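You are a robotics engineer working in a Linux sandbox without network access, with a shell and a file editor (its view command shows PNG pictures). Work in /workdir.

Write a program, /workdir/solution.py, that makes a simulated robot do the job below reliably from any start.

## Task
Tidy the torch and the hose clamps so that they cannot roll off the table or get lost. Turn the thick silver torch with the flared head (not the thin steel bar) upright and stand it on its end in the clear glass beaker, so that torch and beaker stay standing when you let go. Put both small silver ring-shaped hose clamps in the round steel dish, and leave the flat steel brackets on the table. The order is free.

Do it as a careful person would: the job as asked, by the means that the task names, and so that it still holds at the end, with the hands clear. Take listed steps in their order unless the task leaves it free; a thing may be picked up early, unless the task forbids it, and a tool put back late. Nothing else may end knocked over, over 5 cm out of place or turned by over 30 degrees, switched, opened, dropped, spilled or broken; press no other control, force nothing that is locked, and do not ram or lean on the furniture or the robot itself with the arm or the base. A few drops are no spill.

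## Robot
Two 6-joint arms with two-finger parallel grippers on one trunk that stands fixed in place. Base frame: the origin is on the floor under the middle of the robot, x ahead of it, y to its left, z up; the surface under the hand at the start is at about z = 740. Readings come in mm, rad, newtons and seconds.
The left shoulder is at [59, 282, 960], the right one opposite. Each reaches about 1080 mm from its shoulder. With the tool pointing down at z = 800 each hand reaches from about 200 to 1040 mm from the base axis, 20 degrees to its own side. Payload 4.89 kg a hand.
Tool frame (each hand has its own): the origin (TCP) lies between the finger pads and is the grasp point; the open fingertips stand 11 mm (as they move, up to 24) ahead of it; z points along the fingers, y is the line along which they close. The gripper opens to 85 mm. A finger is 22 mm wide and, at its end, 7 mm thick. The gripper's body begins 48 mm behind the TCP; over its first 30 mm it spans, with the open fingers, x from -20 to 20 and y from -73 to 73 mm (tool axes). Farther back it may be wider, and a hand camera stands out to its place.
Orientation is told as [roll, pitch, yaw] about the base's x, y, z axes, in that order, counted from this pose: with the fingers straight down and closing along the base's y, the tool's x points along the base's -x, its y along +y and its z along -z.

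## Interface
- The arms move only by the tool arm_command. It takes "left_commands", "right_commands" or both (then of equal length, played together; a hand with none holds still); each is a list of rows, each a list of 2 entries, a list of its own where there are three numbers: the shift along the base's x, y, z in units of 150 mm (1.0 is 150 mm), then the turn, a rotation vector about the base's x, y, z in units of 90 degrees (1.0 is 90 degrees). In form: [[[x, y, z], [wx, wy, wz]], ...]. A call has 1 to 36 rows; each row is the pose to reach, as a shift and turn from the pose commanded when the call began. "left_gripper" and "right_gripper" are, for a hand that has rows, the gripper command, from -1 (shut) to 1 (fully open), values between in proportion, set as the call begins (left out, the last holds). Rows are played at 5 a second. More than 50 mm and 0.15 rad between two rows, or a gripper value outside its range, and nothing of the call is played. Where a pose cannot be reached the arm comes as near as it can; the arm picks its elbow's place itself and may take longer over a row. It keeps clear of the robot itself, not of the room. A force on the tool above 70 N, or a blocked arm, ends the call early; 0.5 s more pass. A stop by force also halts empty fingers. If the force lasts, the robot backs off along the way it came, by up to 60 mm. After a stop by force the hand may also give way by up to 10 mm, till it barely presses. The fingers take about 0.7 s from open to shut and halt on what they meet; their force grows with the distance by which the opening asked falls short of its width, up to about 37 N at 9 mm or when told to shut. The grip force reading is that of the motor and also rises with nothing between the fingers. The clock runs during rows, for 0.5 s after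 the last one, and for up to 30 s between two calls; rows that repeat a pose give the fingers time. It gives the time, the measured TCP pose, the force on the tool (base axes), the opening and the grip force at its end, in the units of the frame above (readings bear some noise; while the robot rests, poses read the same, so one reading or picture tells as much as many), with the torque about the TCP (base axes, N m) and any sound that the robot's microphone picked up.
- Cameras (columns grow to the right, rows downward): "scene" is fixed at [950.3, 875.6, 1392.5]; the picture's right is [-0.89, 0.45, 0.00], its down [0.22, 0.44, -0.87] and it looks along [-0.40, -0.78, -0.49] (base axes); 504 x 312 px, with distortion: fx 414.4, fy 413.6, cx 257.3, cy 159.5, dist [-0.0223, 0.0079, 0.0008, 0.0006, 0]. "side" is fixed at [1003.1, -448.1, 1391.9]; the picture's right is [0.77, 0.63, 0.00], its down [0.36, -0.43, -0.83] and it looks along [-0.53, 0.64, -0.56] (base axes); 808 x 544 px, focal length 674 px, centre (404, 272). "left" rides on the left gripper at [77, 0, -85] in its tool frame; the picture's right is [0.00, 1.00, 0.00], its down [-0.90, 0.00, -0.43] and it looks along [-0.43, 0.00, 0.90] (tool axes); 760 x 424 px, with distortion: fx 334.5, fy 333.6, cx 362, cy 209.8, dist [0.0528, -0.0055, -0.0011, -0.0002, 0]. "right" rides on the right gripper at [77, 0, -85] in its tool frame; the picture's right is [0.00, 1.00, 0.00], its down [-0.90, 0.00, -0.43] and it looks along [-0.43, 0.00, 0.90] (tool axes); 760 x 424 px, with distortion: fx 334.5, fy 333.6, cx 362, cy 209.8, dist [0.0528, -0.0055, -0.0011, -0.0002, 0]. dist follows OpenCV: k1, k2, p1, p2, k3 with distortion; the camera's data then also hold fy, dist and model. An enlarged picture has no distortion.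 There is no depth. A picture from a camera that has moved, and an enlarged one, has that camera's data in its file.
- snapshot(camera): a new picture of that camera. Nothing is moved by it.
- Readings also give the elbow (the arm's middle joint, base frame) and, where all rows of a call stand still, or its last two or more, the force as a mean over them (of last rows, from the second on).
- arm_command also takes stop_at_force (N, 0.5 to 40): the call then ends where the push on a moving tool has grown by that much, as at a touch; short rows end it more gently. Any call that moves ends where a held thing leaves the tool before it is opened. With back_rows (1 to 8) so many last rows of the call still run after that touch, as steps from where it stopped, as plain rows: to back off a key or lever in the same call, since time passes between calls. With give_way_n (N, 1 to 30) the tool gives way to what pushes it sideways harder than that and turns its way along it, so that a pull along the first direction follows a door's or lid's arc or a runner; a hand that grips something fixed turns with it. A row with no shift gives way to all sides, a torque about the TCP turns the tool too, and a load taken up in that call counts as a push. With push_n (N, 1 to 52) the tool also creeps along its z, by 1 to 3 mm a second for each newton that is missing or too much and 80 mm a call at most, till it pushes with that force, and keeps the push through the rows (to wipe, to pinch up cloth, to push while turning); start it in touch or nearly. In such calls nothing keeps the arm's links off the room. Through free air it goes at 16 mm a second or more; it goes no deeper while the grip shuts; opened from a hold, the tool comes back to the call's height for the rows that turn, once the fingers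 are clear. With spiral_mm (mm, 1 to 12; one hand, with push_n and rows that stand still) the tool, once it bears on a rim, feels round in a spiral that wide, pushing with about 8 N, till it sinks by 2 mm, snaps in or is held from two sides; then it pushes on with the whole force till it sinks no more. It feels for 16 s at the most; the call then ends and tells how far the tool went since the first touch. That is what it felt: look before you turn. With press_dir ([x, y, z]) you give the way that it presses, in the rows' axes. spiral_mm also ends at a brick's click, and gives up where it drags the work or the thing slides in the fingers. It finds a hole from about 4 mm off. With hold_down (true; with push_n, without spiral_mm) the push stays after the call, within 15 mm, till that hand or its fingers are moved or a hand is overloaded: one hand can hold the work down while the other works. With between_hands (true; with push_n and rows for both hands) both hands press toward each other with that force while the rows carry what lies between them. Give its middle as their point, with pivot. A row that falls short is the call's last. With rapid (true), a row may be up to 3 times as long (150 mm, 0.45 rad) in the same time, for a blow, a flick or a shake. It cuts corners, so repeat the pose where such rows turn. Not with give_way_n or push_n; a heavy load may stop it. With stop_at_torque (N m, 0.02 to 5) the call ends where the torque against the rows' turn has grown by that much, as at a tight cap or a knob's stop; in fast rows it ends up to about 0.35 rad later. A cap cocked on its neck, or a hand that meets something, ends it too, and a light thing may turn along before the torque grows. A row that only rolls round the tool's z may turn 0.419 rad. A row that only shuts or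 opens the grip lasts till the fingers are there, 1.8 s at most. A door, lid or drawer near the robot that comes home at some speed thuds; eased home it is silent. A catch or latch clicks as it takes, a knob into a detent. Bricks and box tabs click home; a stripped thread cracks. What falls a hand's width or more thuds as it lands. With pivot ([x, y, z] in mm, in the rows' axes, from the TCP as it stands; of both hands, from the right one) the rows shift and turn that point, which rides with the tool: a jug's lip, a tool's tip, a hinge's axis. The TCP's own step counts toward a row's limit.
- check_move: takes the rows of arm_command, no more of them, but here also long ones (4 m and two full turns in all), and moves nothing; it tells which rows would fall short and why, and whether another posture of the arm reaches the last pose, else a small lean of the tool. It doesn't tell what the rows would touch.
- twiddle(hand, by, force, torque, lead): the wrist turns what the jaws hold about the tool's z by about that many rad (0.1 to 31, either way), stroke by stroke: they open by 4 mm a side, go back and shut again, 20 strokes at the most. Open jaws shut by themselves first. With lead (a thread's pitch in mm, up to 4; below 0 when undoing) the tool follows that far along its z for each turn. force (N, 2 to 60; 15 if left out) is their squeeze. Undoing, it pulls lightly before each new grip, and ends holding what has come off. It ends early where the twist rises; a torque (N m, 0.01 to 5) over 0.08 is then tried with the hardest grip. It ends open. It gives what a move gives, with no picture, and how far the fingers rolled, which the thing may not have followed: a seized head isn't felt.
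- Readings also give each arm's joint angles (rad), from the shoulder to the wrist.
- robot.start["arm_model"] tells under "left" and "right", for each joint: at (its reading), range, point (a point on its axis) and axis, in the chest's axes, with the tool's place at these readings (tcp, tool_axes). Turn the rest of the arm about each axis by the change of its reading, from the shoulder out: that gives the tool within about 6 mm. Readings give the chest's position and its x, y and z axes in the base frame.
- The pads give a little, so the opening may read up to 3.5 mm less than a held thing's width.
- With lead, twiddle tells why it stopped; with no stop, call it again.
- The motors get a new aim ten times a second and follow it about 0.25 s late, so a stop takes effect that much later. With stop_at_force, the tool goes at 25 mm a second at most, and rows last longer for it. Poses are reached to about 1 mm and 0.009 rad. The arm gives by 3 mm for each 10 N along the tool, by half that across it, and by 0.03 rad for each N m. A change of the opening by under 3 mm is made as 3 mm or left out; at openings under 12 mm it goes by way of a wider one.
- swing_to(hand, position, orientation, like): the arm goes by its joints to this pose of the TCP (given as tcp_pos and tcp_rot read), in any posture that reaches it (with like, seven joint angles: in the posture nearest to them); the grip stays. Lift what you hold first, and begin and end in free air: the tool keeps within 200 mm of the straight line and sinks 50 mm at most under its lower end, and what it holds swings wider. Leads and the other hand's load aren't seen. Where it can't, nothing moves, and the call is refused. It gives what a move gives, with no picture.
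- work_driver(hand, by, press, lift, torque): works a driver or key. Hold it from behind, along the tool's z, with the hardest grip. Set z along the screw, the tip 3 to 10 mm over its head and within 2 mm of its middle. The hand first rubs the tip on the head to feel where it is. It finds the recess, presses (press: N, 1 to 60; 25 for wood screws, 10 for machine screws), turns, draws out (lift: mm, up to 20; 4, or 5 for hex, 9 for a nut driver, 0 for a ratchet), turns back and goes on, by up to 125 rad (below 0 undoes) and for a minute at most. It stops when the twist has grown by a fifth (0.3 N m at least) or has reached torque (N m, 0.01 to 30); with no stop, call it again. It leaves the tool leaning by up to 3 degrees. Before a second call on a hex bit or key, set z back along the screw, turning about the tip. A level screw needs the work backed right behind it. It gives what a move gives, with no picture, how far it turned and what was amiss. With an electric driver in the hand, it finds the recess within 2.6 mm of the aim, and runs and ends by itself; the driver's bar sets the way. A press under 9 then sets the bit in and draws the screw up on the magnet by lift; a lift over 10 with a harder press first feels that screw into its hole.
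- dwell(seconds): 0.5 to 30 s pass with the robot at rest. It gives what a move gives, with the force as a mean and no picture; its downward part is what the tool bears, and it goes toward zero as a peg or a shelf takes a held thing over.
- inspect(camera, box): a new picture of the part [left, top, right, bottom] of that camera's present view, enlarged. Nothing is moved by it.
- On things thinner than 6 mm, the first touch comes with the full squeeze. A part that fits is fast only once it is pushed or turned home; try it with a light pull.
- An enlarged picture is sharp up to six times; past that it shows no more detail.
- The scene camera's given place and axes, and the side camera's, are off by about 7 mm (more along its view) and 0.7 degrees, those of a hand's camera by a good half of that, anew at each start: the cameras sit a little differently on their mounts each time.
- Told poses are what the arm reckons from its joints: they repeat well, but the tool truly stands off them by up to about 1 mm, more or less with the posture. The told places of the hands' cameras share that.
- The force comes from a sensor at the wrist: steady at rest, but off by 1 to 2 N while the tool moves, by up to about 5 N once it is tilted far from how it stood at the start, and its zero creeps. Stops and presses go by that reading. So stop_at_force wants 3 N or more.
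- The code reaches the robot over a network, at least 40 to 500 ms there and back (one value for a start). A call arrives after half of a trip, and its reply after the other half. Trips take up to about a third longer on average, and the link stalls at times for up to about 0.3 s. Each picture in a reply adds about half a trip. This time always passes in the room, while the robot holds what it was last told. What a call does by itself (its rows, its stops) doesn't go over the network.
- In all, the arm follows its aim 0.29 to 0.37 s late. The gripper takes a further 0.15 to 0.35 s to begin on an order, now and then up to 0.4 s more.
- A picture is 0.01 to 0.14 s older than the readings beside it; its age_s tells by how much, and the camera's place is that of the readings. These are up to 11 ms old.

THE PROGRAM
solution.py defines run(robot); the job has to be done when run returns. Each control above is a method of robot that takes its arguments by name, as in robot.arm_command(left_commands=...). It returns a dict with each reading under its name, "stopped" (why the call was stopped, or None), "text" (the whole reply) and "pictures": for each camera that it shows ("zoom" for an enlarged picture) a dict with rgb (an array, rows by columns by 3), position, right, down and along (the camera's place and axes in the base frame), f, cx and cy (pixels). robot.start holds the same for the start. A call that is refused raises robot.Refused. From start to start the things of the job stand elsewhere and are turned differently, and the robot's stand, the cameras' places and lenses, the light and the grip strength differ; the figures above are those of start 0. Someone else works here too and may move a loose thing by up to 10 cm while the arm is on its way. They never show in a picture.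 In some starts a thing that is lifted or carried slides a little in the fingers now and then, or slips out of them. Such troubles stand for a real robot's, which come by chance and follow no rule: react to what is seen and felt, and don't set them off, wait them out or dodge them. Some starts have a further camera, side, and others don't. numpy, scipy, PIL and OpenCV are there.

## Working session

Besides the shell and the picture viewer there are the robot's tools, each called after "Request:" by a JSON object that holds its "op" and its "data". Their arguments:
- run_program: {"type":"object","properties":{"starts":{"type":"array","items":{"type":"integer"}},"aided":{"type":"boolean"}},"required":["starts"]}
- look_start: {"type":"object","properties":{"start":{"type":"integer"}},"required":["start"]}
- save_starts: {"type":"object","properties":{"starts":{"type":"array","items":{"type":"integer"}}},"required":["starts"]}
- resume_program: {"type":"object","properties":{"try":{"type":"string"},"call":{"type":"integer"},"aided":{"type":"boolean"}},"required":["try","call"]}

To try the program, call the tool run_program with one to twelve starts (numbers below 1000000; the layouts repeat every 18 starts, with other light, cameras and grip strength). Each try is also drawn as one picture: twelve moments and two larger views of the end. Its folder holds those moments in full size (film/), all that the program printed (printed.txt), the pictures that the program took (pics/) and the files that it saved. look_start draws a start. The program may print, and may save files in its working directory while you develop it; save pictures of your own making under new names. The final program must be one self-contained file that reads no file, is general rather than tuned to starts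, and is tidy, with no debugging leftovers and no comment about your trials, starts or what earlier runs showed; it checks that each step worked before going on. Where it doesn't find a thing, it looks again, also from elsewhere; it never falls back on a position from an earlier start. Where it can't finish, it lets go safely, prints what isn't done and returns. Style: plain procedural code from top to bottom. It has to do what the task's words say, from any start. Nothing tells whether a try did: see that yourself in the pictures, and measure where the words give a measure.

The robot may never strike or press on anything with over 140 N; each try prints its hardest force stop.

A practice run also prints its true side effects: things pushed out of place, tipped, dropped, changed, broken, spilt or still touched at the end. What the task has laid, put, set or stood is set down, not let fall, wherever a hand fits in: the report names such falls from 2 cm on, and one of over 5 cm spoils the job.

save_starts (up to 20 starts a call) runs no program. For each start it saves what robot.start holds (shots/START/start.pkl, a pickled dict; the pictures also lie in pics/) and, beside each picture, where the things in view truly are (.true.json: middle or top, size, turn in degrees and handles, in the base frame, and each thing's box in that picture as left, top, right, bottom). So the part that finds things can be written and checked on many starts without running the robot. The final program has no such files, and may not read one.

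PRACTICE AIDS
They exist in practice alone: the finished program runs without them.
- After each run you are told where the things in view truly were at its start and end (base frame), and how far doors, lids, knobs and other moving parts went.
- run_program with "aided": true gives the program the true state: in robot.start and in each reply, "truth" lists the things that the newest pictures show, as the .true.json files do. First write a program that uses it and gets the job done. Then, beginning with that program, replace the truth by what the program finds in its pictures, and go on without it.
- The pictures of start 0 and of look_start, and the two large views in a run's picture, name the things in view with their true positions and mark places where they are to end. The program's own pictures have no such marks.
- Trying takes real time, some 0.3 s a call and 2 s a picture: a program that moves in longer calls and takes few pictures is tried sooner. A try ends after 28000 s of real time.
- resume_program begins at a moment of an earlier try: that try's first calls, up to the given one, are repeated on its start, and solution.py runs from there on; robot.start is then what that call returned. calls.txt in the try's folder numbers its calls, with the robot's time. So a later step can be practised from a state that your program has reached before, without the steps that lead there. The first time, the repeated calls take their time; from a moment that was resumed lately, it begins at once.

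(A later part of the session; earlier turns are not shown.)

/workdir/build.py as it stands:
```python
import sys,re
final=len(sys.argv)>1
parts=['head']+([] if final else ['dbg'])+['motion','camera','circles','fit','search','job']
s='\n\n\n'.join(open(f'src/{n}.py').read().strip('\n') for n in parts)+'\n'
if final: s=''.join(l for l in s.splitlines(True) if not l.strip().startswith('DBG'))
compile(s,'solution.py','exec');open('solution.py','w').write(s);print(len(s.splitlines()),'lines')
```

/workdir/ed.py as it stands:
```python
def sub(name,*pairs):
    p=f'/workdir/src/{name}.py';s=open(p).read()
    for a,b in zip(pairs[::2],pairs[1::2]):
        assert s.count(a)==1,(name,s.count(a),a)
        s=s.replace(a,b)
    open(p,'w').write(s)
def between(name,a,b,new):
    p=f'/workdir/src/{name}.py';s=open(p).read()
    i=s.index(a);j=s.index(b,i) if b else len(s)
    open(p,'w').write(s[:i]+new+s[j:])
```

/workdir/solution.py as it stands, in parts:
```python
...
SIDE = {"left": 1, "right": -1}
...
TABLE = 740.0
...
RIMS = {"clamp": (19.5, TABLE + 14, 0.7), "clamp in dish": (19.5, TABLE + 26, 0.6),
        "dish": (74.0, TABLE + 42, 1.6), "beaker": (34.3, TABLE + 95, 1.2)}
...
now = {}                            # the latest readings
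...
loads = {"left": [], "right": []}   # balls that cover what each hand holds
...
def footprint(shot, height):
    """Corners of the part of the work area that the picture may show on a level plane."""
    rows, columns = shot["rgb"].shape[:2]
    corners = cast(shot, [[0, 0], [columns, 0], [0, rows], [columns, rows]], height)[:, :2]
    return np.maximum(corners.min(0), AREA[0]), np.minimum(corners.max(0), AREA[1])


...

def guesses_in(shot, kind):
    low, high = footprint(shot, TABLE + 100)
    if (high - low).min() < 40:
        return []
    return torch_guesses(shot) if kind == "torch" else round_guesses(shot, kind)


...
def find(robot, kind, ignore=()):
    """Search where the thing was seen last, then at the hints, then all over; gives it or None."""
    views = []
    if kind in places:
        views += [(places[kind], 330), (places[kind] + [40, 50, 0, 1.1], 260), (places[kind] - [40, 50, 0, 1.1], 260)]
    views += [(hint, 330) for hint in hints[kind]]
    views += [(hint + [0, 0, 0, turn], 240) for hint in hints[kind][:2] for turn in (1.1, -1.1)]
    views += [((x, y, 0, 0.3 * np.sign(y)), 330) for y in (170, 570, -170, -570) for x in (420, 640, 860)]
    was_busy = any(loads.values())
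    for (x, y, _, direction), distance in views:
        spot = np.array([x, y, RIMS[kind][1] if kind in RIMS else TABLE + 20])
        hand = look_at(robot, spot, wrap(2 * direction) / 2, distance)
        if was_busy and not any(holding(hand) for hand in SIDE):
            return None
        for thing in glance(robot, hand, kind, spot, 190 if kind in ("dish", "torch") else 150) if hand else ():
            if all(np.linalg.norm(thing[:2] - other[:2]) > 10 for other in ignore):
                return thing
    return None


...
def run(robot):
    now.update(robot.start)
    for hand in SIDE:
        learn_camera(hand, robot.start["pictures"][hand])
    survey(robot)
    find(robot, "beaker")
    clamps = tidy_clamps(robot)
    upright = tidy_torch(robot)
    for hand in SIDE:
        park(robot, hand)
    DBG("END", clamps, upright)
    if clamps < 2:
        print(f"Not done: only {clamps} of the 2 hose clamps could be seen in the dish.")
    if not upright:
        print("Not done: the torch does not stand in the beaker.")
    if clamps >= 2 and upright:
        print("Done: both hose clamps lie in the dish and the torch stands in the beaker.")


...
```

Request:
{"op": "run_program", "data": {"starts": [2,3,7,12], "aided": true}}

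```text
start 2: the program ran to its end; ended at 382 s after 201 calls; force stops 0; side effects: none; picture: runs/009_start2/film.png
truly, at the start (base frame, mm): torch middle [494.0, -77.0, 762.0], turned 37.0 degrees; measuring beaker middle [408.0, -215.0, 787.0], turned -54.0 degrees; hose clamp middle [869.0, 254.0, 750.0], turned -90.0 degrees; parts dish middle [508.0, 373.0, 761.0], turned 157.0 degrees; hose clamp middle [899.0, 189.0, 750.0], turned -90.0 degrees; plus key middle [716.0, 246.0, 785.0], slid to -0.0 (shut 0.0, open 2.0); display lead middle [723.0, 339.0, 752.0]; power key middle [703.0, 244.0, 771.0], slid to -0.0 (shut 0.0, open 2.0); minus key middle [690.0, 243.0, 757.0], slid to -0.0 (shut 0.0, open 2.0); extension bar middle [435.0, 90.0, 749.0], turned 0.0 degrees; throttle grip middle [804.0, 331.0, 760.0], turned to -0.0 degrees (shut 0.0, open 65.0); handlebar display middle [733.0, 219.0, 767.0], turned -90.0 degrees
truly, at the end (base frame, mm): torch middle [409.0, -216.0, 826.0], turned -81.0 degrees; measuring beaker middle [408.0, -215.0, 787.0], turned -54.0 degrees; hose clamp middle [476.0, 371.0, 760.0], turned -159.0 degrees; parts dish middle [508.0, 373.0, 761.0], turned 157.0 degrees; hose clamp middle [533.0, 380.0, 760.0], turned -154.0 degrees; left clamp screw middle [456.0, 370.0, 760.0], turned to 0.3 degrees (shut 0.0, open 360.0); right clamp screw middle [513.0, 378.0, 760.0], turned to 0.4 degrees (shut 0.0, open 360.0); left clamp band middle [486.0, 353.0, 760.0], turned to 0.0 degrees (shut 0.0, open 15.0); right clamp band middle [544.0, 364.0, 760.0], turned to 0.0 degrees (shut 0.0, open 15.0)
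truly, parts that move: plus key slides from 0 (shut) to 2 (open) mm: -0 at the start, -0 to -0 on the way, -0 at the end; power key slides from 0 (shut) to 2 (open) mm: -0 at the start, -0 to -0 on the way, -0 at the end; minus key slides from 0 (shut) to 2 (open) mm: -0 at the start, -0 to -0 on the way, -0 at the end; throttle grip turns from 0 (shut) to 65 (open) degrees: -0 at the start, -0 to -0 on the way, -0 at the end; zip slider slides from 0 (shut) to 197 (open) mm: 0 at the start, 0 to 0 on the way, 0 at the end; left clamp screw turns from 0 (shut) to 360 (open) degrees: 0 at the start, 0 to 0.3 on the way, 0.3 at the end; left clamp band turns from 0 (shut) to 15 (open) degrees: -0 at the start, -0 to -0 on the way, 0 at the end; right clamp screw turns from 0 (shut) to 360 (open) degrees: -0 at the start, -0 to 0.4 on the way, 0.4 at the end
Done: both hose clamps lie in the dish and the torch stands in the beaker.

start 3: the program ran to its end; ended at 296 s after 144 calls; force stops 0; side effects: none; picture: runs/009_start3/film.png
truly, at the start (base frame, mm): torch middle [459.0, -161.0, 762.0], turned -22.0 degrees; measuring beaker middle [590.0, -281.0, 787.0], turned -82.0 degrees; hose clamp middle [869.0, 254.0, 750.0], turned -90.0 degrees; parts dish middle [521.0, 275.0, 761.0], turned -159.0 degrees; hose clamp middle [899.0, 189.0, 750.0], turned -90.0 degrees; cut-off brake middle [768.0, -408.0, 756.0], turned -90.0 degrees; plus key middle [716.0, 246.0, 785.0], slid to -0.0 (shut 0.0, open 2.0); power key middle [703.0, 244.0, 771.0], slid to -0.0 (shut 0.0, open 2.0); minus key middle [690.0, 242.0, 757.0], slid to -0.0 (shut 0.0, open 2.0)
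truly, at the end (base frame, mm): torch middle [591.0, -282.0, 826.0], turned 114.0 degrees; measuring beaker middle [590.0, -281.0, 787.0], turned -82.0 degrees; hose clamp middle [507.0, 247.0, 760.0], turned -100.0 degrees; parts dish middle [521.0, 275.0, 761.0], turned -159.0 degrees; hose clamp middle [521.0, 300.0, 760.0], turned -91.0 degrees; right clamp band middle [541.0, 303.0, 760.0], turned to 0.0 degrees (shut 0.0, open 15.0); left clamp band middle [527.0, 246.0, 760.0], turned to 0.0 degrees (shut 0.0, open 15.0)
truly, parts that move: plus key slides from 0 (shut) to 2 (open) mm: -0 at the start, -0 to -0 on the way, -0 at the end; power key slides from 0 (shut) to 2 (open) mm: -0 at the start, -0 to -0 on the way, -0 at the end; minus key slides from 0 (shut) to 2 (open) mm: -0 at the start, -0 to -0 on the way, -0 at the end; zip slider slides from 0 (shut) to 197 (open) mm: 0 at the start, 0 to 0 on the way, 0 at the end; throttle grip turns from 0 (shut) to 65 (open) degrees: -0 at the start, -0 to -0 on the way, -0 at the end; left clamp screw turns from 0 (shut) to 360 (open) degrees: 0 at the start, 0 to 0.4 on the way, 0.4 at the end; left clamp band turns from 0 (shut) to 15 (open) degrees: -0 at the start, -0 to -0 on the way, 0 at the end; right clamp screw turns from 0 (shut) to 360 (open) degrees: -0 at the start, -0 to 0.4 on the way, 0.4 at the end
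Done: both hose clamps lie in the dish and the torch stands in the beaker.

start 7: the program ran to its end; ended at 292 s after 172 calls; force stops 0; side effects: none; picture: runs/009_start7/film.png
truly, at the start (base frame, mm): torch middle [554.0, 76.0, 762.0], turned 171.0 degrees; measuring beaker middle [542.0, -58.0, 787.0], turned -32.0 degrees; hose clamp middle [819.0, 304.0, 750.0], turned -90.0 degrees; parts dish middle [468.0, 648.0, 761.0], turned 110.0 degrees; hose clamp middle [849.0, 239.0, 750.0], turned -90.0 degrees; extension bar middle [450.0, 293.0, 749.0], turned 0.0 degrees; zip slider middle [708.0, 163.0, 765.0], slid to 0.0 (shut 0.0, open 197.0); display lead middle [673.0, 389.0, 752.0]; plus key middle [666.0, 296.0, 785.0], slid to -0.0 (shut 0.0, open 2.0)
truly, at the end (base frame, mm): torch middle [541.0, -59.0, 826.0], turned -67.0 degrees; measuring beaker middle [542.0, -58.0, 787.0], turned -32.0 degrees; hose clamp middle [446.0, 624.0, 760.0], turned -115.0 degrees; parts dish middle [468.0, 648.0, 761.0], turned 110.0 degrees; hose clamp middle [474.0, 671.0, 760.0], turned -90.0 degrees; left clamp screw middle [432.0, 610.0, 760.0], turned to 0.3 degrees (shut 0.0, open 360.0); left clamp band middle [465.0, 619.0, 760.0], turned to 0.0 degrees (shut 0.0, open 15.0); extension bar middle [450.0, 293.0, 749.0], turned 0.0 degrees; right clamp band middle [494.0, 674.0, 760.0], turned to 0.0 degrees (shut 0.0, open 15.0); plus key middle [666.0, 296.0, 785.0], slid to -0.0 (shut 0.0, open 2.0); display lead middle [673.0, 389.0, 752.0]; power key middle [653.0, 294.0, 771.0], slid to -0.0 (shut 0.0, open 2.0); minus key middle [640.0, 292.0, 757.0], slid to -0.0 (shut 0.0, open 2.0)
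truly, parts that move: zip slider slides from 0 (shut) to 197 (open) mm: 0 at the start, 0 to 0 on the way, 0 at the end; plus key slides from 0 (shut) to 2 (open) mm: -0 at the start, -0 to -0 on the way, -0 at the end; power key slides from 0 (shut) to 2 (open) mm: -0 at the start, -0 to -0 on the way, -0 at the end; minus key slides from 0 (shut) to 2 (open) mm: -0 at the start, -0 to -0 on the way, -0 at the end; throttle grip turns from 0 (shut) to 65 (open) degrees: -0 at the start, -0 to -0 on the way, -0 at the end; left clamp screw turns from 0 (shut) to 360 (open) degrees: 0 at the start, 0 to 0.3 on the way, 0.3 at the end; case lid turns from 0 (shut) to 170 (open) degrees: -0 at the start, -0 to -0 on the way, -0 at the end; left clamp band turns from 0 (shut) to 15 (open) degrees: -0 at the start, -0 to -0 on the way, 0 at the end
Done: both hose clamps lie in the dish and the torch stands in the beaker.

start 12: the program ran to its end; ended at 278 s after 159 calls; force stops 0; side effects: none; picture: runs/009_start12/film.png
truly, at the start (base frame, mm): torch middle [648.0, -240.0, 762.0], turned -156.0 degrees; measuring beaker middle [614.0, -485.0, 787.0], turned 40.0 degrees; hose clamp middle [919.0, 204.0, 750.0], turned -90.0 degrees; parts dish middle [518.0, 90.0, 761.0], turned -52.0 degrees; hose clamp middle [949.0, 139.0, 750.0], turned -90.0 degrees; plus key middle [766.0, 196.0, 785.0], slid to -0.0 (shut 0.0, open 2.0); power key middle [753.0, 194.0, 771.0], slid to -0.0 (shut 0.0, open 2.0); minus key middle [740.0, 193.0, 757.0], slid to -0.0 (shut 0.0, open 2.0); handlebar display middle [783.0, 169.0, 767.0], turned -90.0 degrees; zip slider middle [808.0, 63.0, 765.0], slid to 0.0 (shut 0.0, open 197.0); display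 lead middle [773.0, 289.0, 752.0]; extension bar middle [550.0, -79.0, 749.0], turned 0.0 degrees; throttle grip middle [854.0, 281.0, 760.0], turned to -0.0 degrees (shut 0.0, open 65.0); left clamp screw middle [913.0, 186.0, 750.0], turned to 0.0 degrees (shut 0.0, open 360.0); case lid middle [918.0, -12.0, 780.0], turned to -0.0 degrees (shut 0.0, open 170.0)
truly, at the end (base frame, mm): torch middle [619.0, -487.0, 826.0], turned 160.0 degrees; measuring beaker middle [614.0, -485.0, 787.0], turned 40.0 degrees; hose clamp middle [518.0, 115.0, 760.0], turned -82.0 degrees; parts dish middle [518.0, 90.0, 761.0], turned -52.0 degrees; hose clamp middle [505.0, 68.0, 760.0], turned -123.0 degrees
truly, parts that move: plus key slides from 0 (shut) to 2 (open) mm: -0 at the start, -0 to -0 on the way, -0 at the end; power key slides from 0 (shut) to 2 (open) mm: -0 at the start, -0 to -0 on the way, -0 at the end; minus key slides from 0 (shut) to 2 (open) mm: -0 at the start, -0 to -0 on the way, -0 at the end; zip slider slides from 0 (shut) to 197 (open) mm: 0 at the start, 0 to 0 on the way, 0 at the end; throttle grip turns from 0 (shut) to 65 (open) degrees: -0 at the start, -0 to -0 on the way, -0 at the end; left clamp screw turns from 0 (shut) to 360 (open) degrees: 0 at the start, 0 to 0.4 on the way, 0.4 at the end; case lid turns from 0 (shut) to 170 (open) degrees: -0 at the start, -0 to -0 on the way, -0 at the end; left clamp band turns from 0 (shut) to 15 (open) degrees: -0 at the start, -0 to -0 on the way, 0 at the end
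Done: both hose clamps lie in the dish and the torch stands in the beaker.
```

```bash
cd /workdir && python ev.py '009_*'; for n in 2 7 12; do echo == $n; grep -E 'FAKE|^\S+ (dish|beaker) \[|touched|NO ROUTE' runs/009_start$n/dbg.txt | awk '{ if ($2=="dish"||$2=="beaker") printf "%s ", $5; else printf "\n%s %s %s: ", $1,$2,$3}'; echo; done
```

```text
009_start12 278.3 END 2 True grips 2 2 glances 16 | SLIP@203.2 [685.4, -221.0, 862.9]
     hold -49/13/127:0.39 -50/14/126:0.39 -50/14/126:0.39 -48/11/126:0.39 -49/10/127:0.43 stands ['0.5'] touch [0, 1, 1]
009_start2 382.1 END 2 True grips 2 1 glances 22 | shift@195.4 shift@234.6 STOP@273.4 z766.4
     hold -49/11/126:0.48 -49/11/125:0.47 -49/10/125:0.42 -49/11/125:0.46 -49/11/125:0.46 stands ['0.54'] touch [0, -1, 1]
009_start3 295.9 END 2 True grips 2 1 glances 14 | 
     hold -48/11/125:0.42 -49/11/124:0.45 -49/13/126:0.45 -49/11/125:0.47 -50/13/125:0.44 stands ['0.56'] touch [0, 0, 1]
009_start7 292.4 END 2 True grips 3 2 glances 19 | 
     hold -52/9/125:0.44 -54/13/126:0.46 -53/11/126:0.51 -53/11/126:0.45 -53/12/126:0.43 stands ['0.47'] touch [0, 0, 1]
== 2
0.87 0.74 
88.8 FAKE dish: 0.05 0.63 0.68 0.48 
118.2 touched 779.4: 0.73 
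148.9 FAKE dish: 0.12 0.67 0.55 0.6 
170.8 touched 778.1: 0.77 0.88 0.89 0.88 
316.2 FAKE beaker: 0.14 0.54 0.5 0.24 0.24 0.34 0.33 0.9 0.82 0.51 
368.3 touched 868.0: 0.57 
== 7
0.88 0.74 
90.3 FAKE dish: 0.09 0.79 0.64 0.52 
112.7 touched 778.8: 0.74 
144.4 FAKE dish: 0.19 0.6 0.56 0.58 
166.1 touched 779.0: 0.74 0.9 0.89 
229.5 FAKE beaker: 0.13 0.55 0.53 0.42 0.16 0.4 0.26 0.89 0.83 0.56 
278.8 touched 868.9: 0.61 
== 12
0.92 0.74 
87.3 FAKE dish: 0.11 0.78 0.7 0.57 
109.2 touched 778.9: 0.72 
141.2 FAKE dish: 0.18 0.71 0.77 0.59 
162.1 touched 781.7: 0.74 0.92 0.92 
233.2 FAKE beaker: 0.2 0.84 0.84 0.6 
265.8 touched 869.8: 0.68 
```

```bash
cd /workdir && cat > e6.py <<'E'
from ed import *
sub('circles','''    low, high = footprint(shot, TABLE + 100)
''','''    low, high = footprint(shot, height_of(kind))
''','def guesses_in(','''def height_of(kind):
    return RIMS[kind][1] if kind in RIMS else TABLE + 20


def guesses_in(''')
sub('search','RIMS[kind][1] if kind in RIMS else TABLE + 20','height_of(kind)')
E
python e6.py; python build.py final; sed -n 785,795p solution.py; python - <<'E'
import ast
src=open('/workdir/solution.py').read();t=ast.parse(src)
names=[n.id for n in ast.walk(t) if isinstance(n,ast.Name) and isinstance(n.ctx,ast.Load)]
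for f in t.body:
    if isinstance(f,ast.FunctionDef):
        if f.name not in names and f.name!='run': print('unused fn',f.name)
        st={n.id for n in ast.walk(f) if isinstance(n,ast.Name) and isinstance(n.ctx,ast.Store)}|{a.arg for a in f.args.args}
        ld={n.id for n in ast.walk(f) if isinstance(n,ast.Name) and isinstance(n.ctx,ast.Load)}
        if st-ld-{'_'}: print(f.name,st-ld-{'_'})
    if isinstance(f,ast.Assign) and f.targets[0].id not in names: print('unused',f.targets[0].id)
E
grep -nE 'DBG|open\(|imwrite|truth|FAKE|print\(' solution.py; sed -n 1,45p solution.py
```

```text
1226 lines
    return sorted(SIDE, key=lambda hand: -SIDE[hand] * sum(thing[1] for thing in things))


# ---------------------------------------------------------------- the hose clamps

def clamps_in_dish(robot, expected):
    """The clamps that lie in the dish, judged from three sides unless as many show as expected; None without a dish."""
    dish = find(robot, "dish")
    if dish is None:
        return None
    views = []
458:def footprint(shot, height):
473:    low, high = footprint(shot, height)
484:    low, high = footprint(shot, TABLE + 20)
507:    low, high = footprint(shot, height_of(kind))
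1222:        print(f"Not done: only {clamps} of the 2 hose clamps could be seen in the dish.")
1224:        print("Not done: the torch does not stand in the beaker.")
1226:        print("Done: both hose clamps lie in the dish and the torch stands in the beaker.")
"""Put both hose clamps in the steel dish and stand the torch on its head in the glass beaker.

Lengths are in mm and angles in rad, in the base frame. A pose is [x, y, z, yaw, pitch], so the
fingers always close along a level line. A thing is [x, y, z, direction].
"""
import itertools

import cv2
import numpy as np
from scipy import ndimage, optimize, signal
from scipy.spatial.transform import Rotation

UP = np.array([0.0, 0.0, 1.0])
TOOL_DOWN = np.diag([-1.0, 1.0, -1.0])
SIDE = {"left": 1, "right": -1}
OTHER = {"left": "right", "right": "left"}
PARK = {hand: np.array([430.0, 470 * side, 1090, 0, 0]) for hand, side in SIDE.items()}
TABLE = 740.0
AREA = np.array([[230.0, -900.0], [1080.0, 900.0]])
CLEAR = 7.0

# Radius and height of each kind of rim, and the cell size with which it is searched for.
RIMS = {"clamp": (19.5, TABLE + 14, 0.7), "clamp in dish": (19.5, TABLE + 26, 0.6),
        "dish": (74.0, TABLE + 42, 1.6), "beaker": (34.3, TABLE + 95, 1.2)}
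DISH_FLOOR = TABLE + 14
BEAKER_FLOOR = TABLE + 2

# Along the torch from its head's face: its radii, its crosswise edges and the places to hold it.
TORCH_LENGTH = 167.0
TORCH_SHAPE = np.array([[0, 42.6, 58.6, 167], [21.7, 21.7, 14.9, 14.9]])
TORCH_LINES = np.array([2.8, 17.8, 20.8, 25.0, 26.6, 30.9, 32.5, 43.0, 66.8, 84.5])
TORCH_HOLD = 125.5
TORCH_WAIST = 106.0
TORCH_SLOPE = 0.055                 # of its axis as it lies
HOLD_BIAS = 2.5                     # how much too far ahead the hand's camera places a held torch

now = {}                            # the latest readings
cameras = {}                        # each hand's camera, in its tool's axes
loads = {"left": [], "right": []}   # balls that cover what each hand holds
obstacles = {}                      # what the hands must not touch: (distance in plan, top)
clutter = {}                        # low things that they keep away from where they can
places = {}                         # where each kind of thing was seen last
hints = {}                          # where each kind of thing might be, best first
```

```bash
cd /workdir && cat > e7.py <<'E'
from ed import *
sub('job','''    """The clamps that lie in the dish, judged from three sides unless as many show as expected; None without a dish."""''',
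'''    """The clamps in the dish, judged from three sides unless as many show as expected; None without a dish."""''',
'''    now.update(robot.start)
    for hand in SIDE:
''','''    now.update(robot.start)
    for memory in (obstacles, clutter, places, hints):
        memory.clear()
    for hand in SIDE:
        loads[hand] = []
''','''print("Not done: the torch does not stand in the beaker.")''','''print("Not done: the torch could not be seen standing in the beaker.")''')
sub('head','''AREA = np.array([[230.0, -900.0], [1080.0, 900.0]])
CLEAR = 7.0
''','''AREA = np.array([[230.0, -900.0], [1080.0, 900.0]])     # corners of the area that is searched
CLEAR = 7.0                                             # least gap kept to an obstacle
''')
E
python e7.py; python build.py final; cp solution.py final_v1.py; tail -n 175 solution.py
```

```text
1229 lines
        taker, slant = hands_for(target, beaker)[0], torch_grip(target, TORCH_HOLD, np.pi / 4)
        roomy = margin_of(taker, slant) > 0.2 and clearance(taker, slant, 52) > CLEAR + 20
        if not (roomy and slant_grips(taker, target, 10)):
            continue
        for hand, pitch in itertools.product(hands_for(torch, target), (0, 0.3, -0.25)):
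            end = torch_grip(target, TORCH_WAIST, pitch)
            if not can_shift(hand, torch_grip(torch, TORCH_WAIST, pitch), end):
                continue
            park(robot, OTHER[hand])
            grip = grip_torch(robot, hand, torch, TORCH_WAIST, pitch)
            if grip is not None:
                arrived = go(robot, hand, raised(end, 880))
                places["torch"] = target if arrived else np.r_[here(hand)[:2], torch[2:]]
                put_back(robot, hand, end if arrived else grip, 52)
            return True
    return False


def measure_hold(robot, hand, hold):
    """How the torch sits in the hand now, as it may have slid; None if it cannot be made out."""
    tcp, frame = tool(hand)
    face, along = in_hand(tcp, frame, hold[None])
    shot = take_picture(robot, hand, face[0] + 58 * along[0], 55)

    def outline(tries):
        return torch_outline(shot, *in_hand(tcp, frame, tries))

    fits = [best_fit(shot, outline, hold + [sag, 0, 0, 0], [0.06, 4, 2, 14], 0.003)
            for sag in np.arange(-0.2, 0.65, 0.1)]
    best, score = max(fits, key=lambda fit: fit[1] - 0.1 * abs(fit[0][0] - hold[0]))
    if score < 0.25:
        return None
    loads[hand] = torch_balls(best)
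    return best


def lower_into_beaker(robot, hand, hold, beaker):
    """From the pose that sees the rim: put the torch in, and let go once it stands on the beaker's floor."""
    yaw = here(hand)[3]
    for _ in range(4):
        if not straight(robot, hand, over_beaker(hold, beaker, yaw, beaker[2] + 20), 15):
            return False
        before, hold = hold, measure_hold(robot, hand, hold)
        if hold is None:
            return False
        if (abs(hold - before) < [0.025, 2.5, 2.5, 5]).all():
            break
    hold = (hold + before) / 2
    straight(robot, hand, over_beaker(hold, beaker, yaw, beaker[2] + 14))
    if not straight(robot, hand, over_beaker(hold, beaker, yaw, beaker[2] - 30), 3.5, 4):
        return False
    rim = confirm(robot, hand, "beaker", beaker, 0.36)
    if rim is None or np.linalg.norm(rim[:2] - beaker[:2]) > 7:
        return False
    touched = feel_down(robot, hand, BEAKER_FLOOR + hold[3], 16)
    if touched is None or touched > BEAKER_FLOOR + hold[3] + 20 or not holding(hand):
        return False
    let_go(robot, hand, 50)
    straight(robot, hand, shifted(here(hand), 45 * UP - 75 * heading(yaw)), 12)
    return True


def carry_to_beaker(robot, hand, hold):
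    """Turn the held torch upright, and stand it in the beaker; True if it was let go there."""
    beaker = places["beaker"]
    for attempt in range(5):
        seen = measure_hold(robot, hand, hold)
        hold = hold if seen is None else seen
        if hold[3] < TORCH_HOLD - 12 or (seen is None and attempt == 0):
            return False
        ways = way_to_beaker(hand, here(hand), hold, beaker)[:6]
        way = next((way for way, rest in ways if robot_allows(robot, hand, way + rest)), None)
        if way is None:
            return False
        if follow(robot, hand, way, 25, 0.1) and holding(hand):
            seen = measure_hold(robot, hand, hold)
            hold = hold if seen is None else seen
            rim = confirm(robot, hand, "beaker", beaker, 0.55)
            if rim is None:
                beaker = find_again(robot, hand, "beaker")
            elif seen is not None and lower_into_beaker(robot, hand, hold, rim):
                return True
            elif holding(hand):
                rise(robot, hand, rim[2] + hold[3] + 25)
        if beaker is None or not holding(hand):
            return False
    return False


def torch_stands(robot):
    """Whether a slanting look shows the torch upright inside the standing beaker."""
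    for _ in range(2):
        beaker = places["beaker"]
        obstacles["torch"] = round_obstacle(beaker, 32, BEAKER_FLOOR + TORCH_LENGTH + 3)
        hand = hands_near(beaker)[0]
        park(robot, OTHER[hand])
        turns = np.radians(sorted(np.arange(-180, 180, 30), key=abs))
        poses = [view_pose(hand, beaker, here(hand)[3] + turn, -0.65, 240) for turn in turns]
        views = 0
        for pose in poses:
            if views == 3 or not go(robot, hand, pose, 85):
                continue
            views += 1
            rim = confirm(robot, hand, "beaker", beaker, 0.4)
            if rim is None:
                continue
            shot = take_picture(robot, hand, rim - [0, 0, 10, 0], 100)
            _, score = best_fit(shot, lambda tries: torch_outline(shot, *standing(tries)), rim[:2], [13, 13])
            if score > 0.3:
                return True
        if find(robot, "beaker") is None or np.linalg.norm(places["beaker"][:2] - beaker[:2]) < 8:
            break
    return False


def tidy_torch(robot):
    """Stand the torch in the beaker; True once it is seen to stand there."""
    shifts = 0
    for _ in range(14):
        beaker = find(robot, "beaker")
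        torch = None if beaker is None else find(robot, "torch")
        if torch is None:
            return False
        obstacles.pop("torch", None)
        options = ((hand, grip) for hand in hands_for(torch, beaker)
                   for grip in slant_grips(hand, torch, 0 if shifts < 3 else -12)
                   if way_to_beaker(hand, raised(grip, 880), hold_at(grip, TORCH_HOLD), beaker))
        for hand, grip in options:
            park(robot, OTHER[hand])
            way = route(hand, here(hand), raised(grip, grip[2] + 80), 85)
            if way and robot_allows(robot, hand, way + [raised(way[-1], grip[2])]):
                break
        else:
            if shift_torch(robot, torch, beaker):
                shifts += 1
            elif shifts < 3:
                shifts = 3
            else:
                return False
            continue
        grip = grip_torch(robot, hand, torch, TORCH_HOLD, grip[4])
        if grip is None:
            continue
        placed = carry_to_beaker(robot, hand, hold_at(grip, TORCH_HOLD))
        over_it = np.linalg.norm(here(hand)[:2] - places["beaker"][:2]) < 120
        if not placed:
            if not holding(hand):
                places["torch"] = np.r_[here(hand)[:2], torch[2:]]
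            put_back(robot, hand, grip, 52)
        if (placed or over_it) and not holding(hand) and torch_stands(robot):
            return True
    return False


# ---------------------------------------------------------------- the job

def run(robot):
    now.update(robot.start)
    for memory in (obstacles, clutter, places, hints):
        memory.clear()
    for hand in SIDE:
        loads[hand] = []
        learn_camera(hand, robot.start["pictures"][hand])
    survey(robot)
    find(robot, "beaker")
    clamps = tidy_clamps(robot)
    upright = tidy_torch(robot)
    for hand in SIDE:
        park(robot, hand)
    if clamps < 2:
        print(f"Not done: only {clamps} of the 2 hose clamps could be seen in the dish.")
    if not upright:
        print("Not done: the torch could not be seen standing in the beaker.")
    if clamps >= 2 and upright:
        print("Done: both hose clamps lie in the dish and the torch stands in the beaker.")
```

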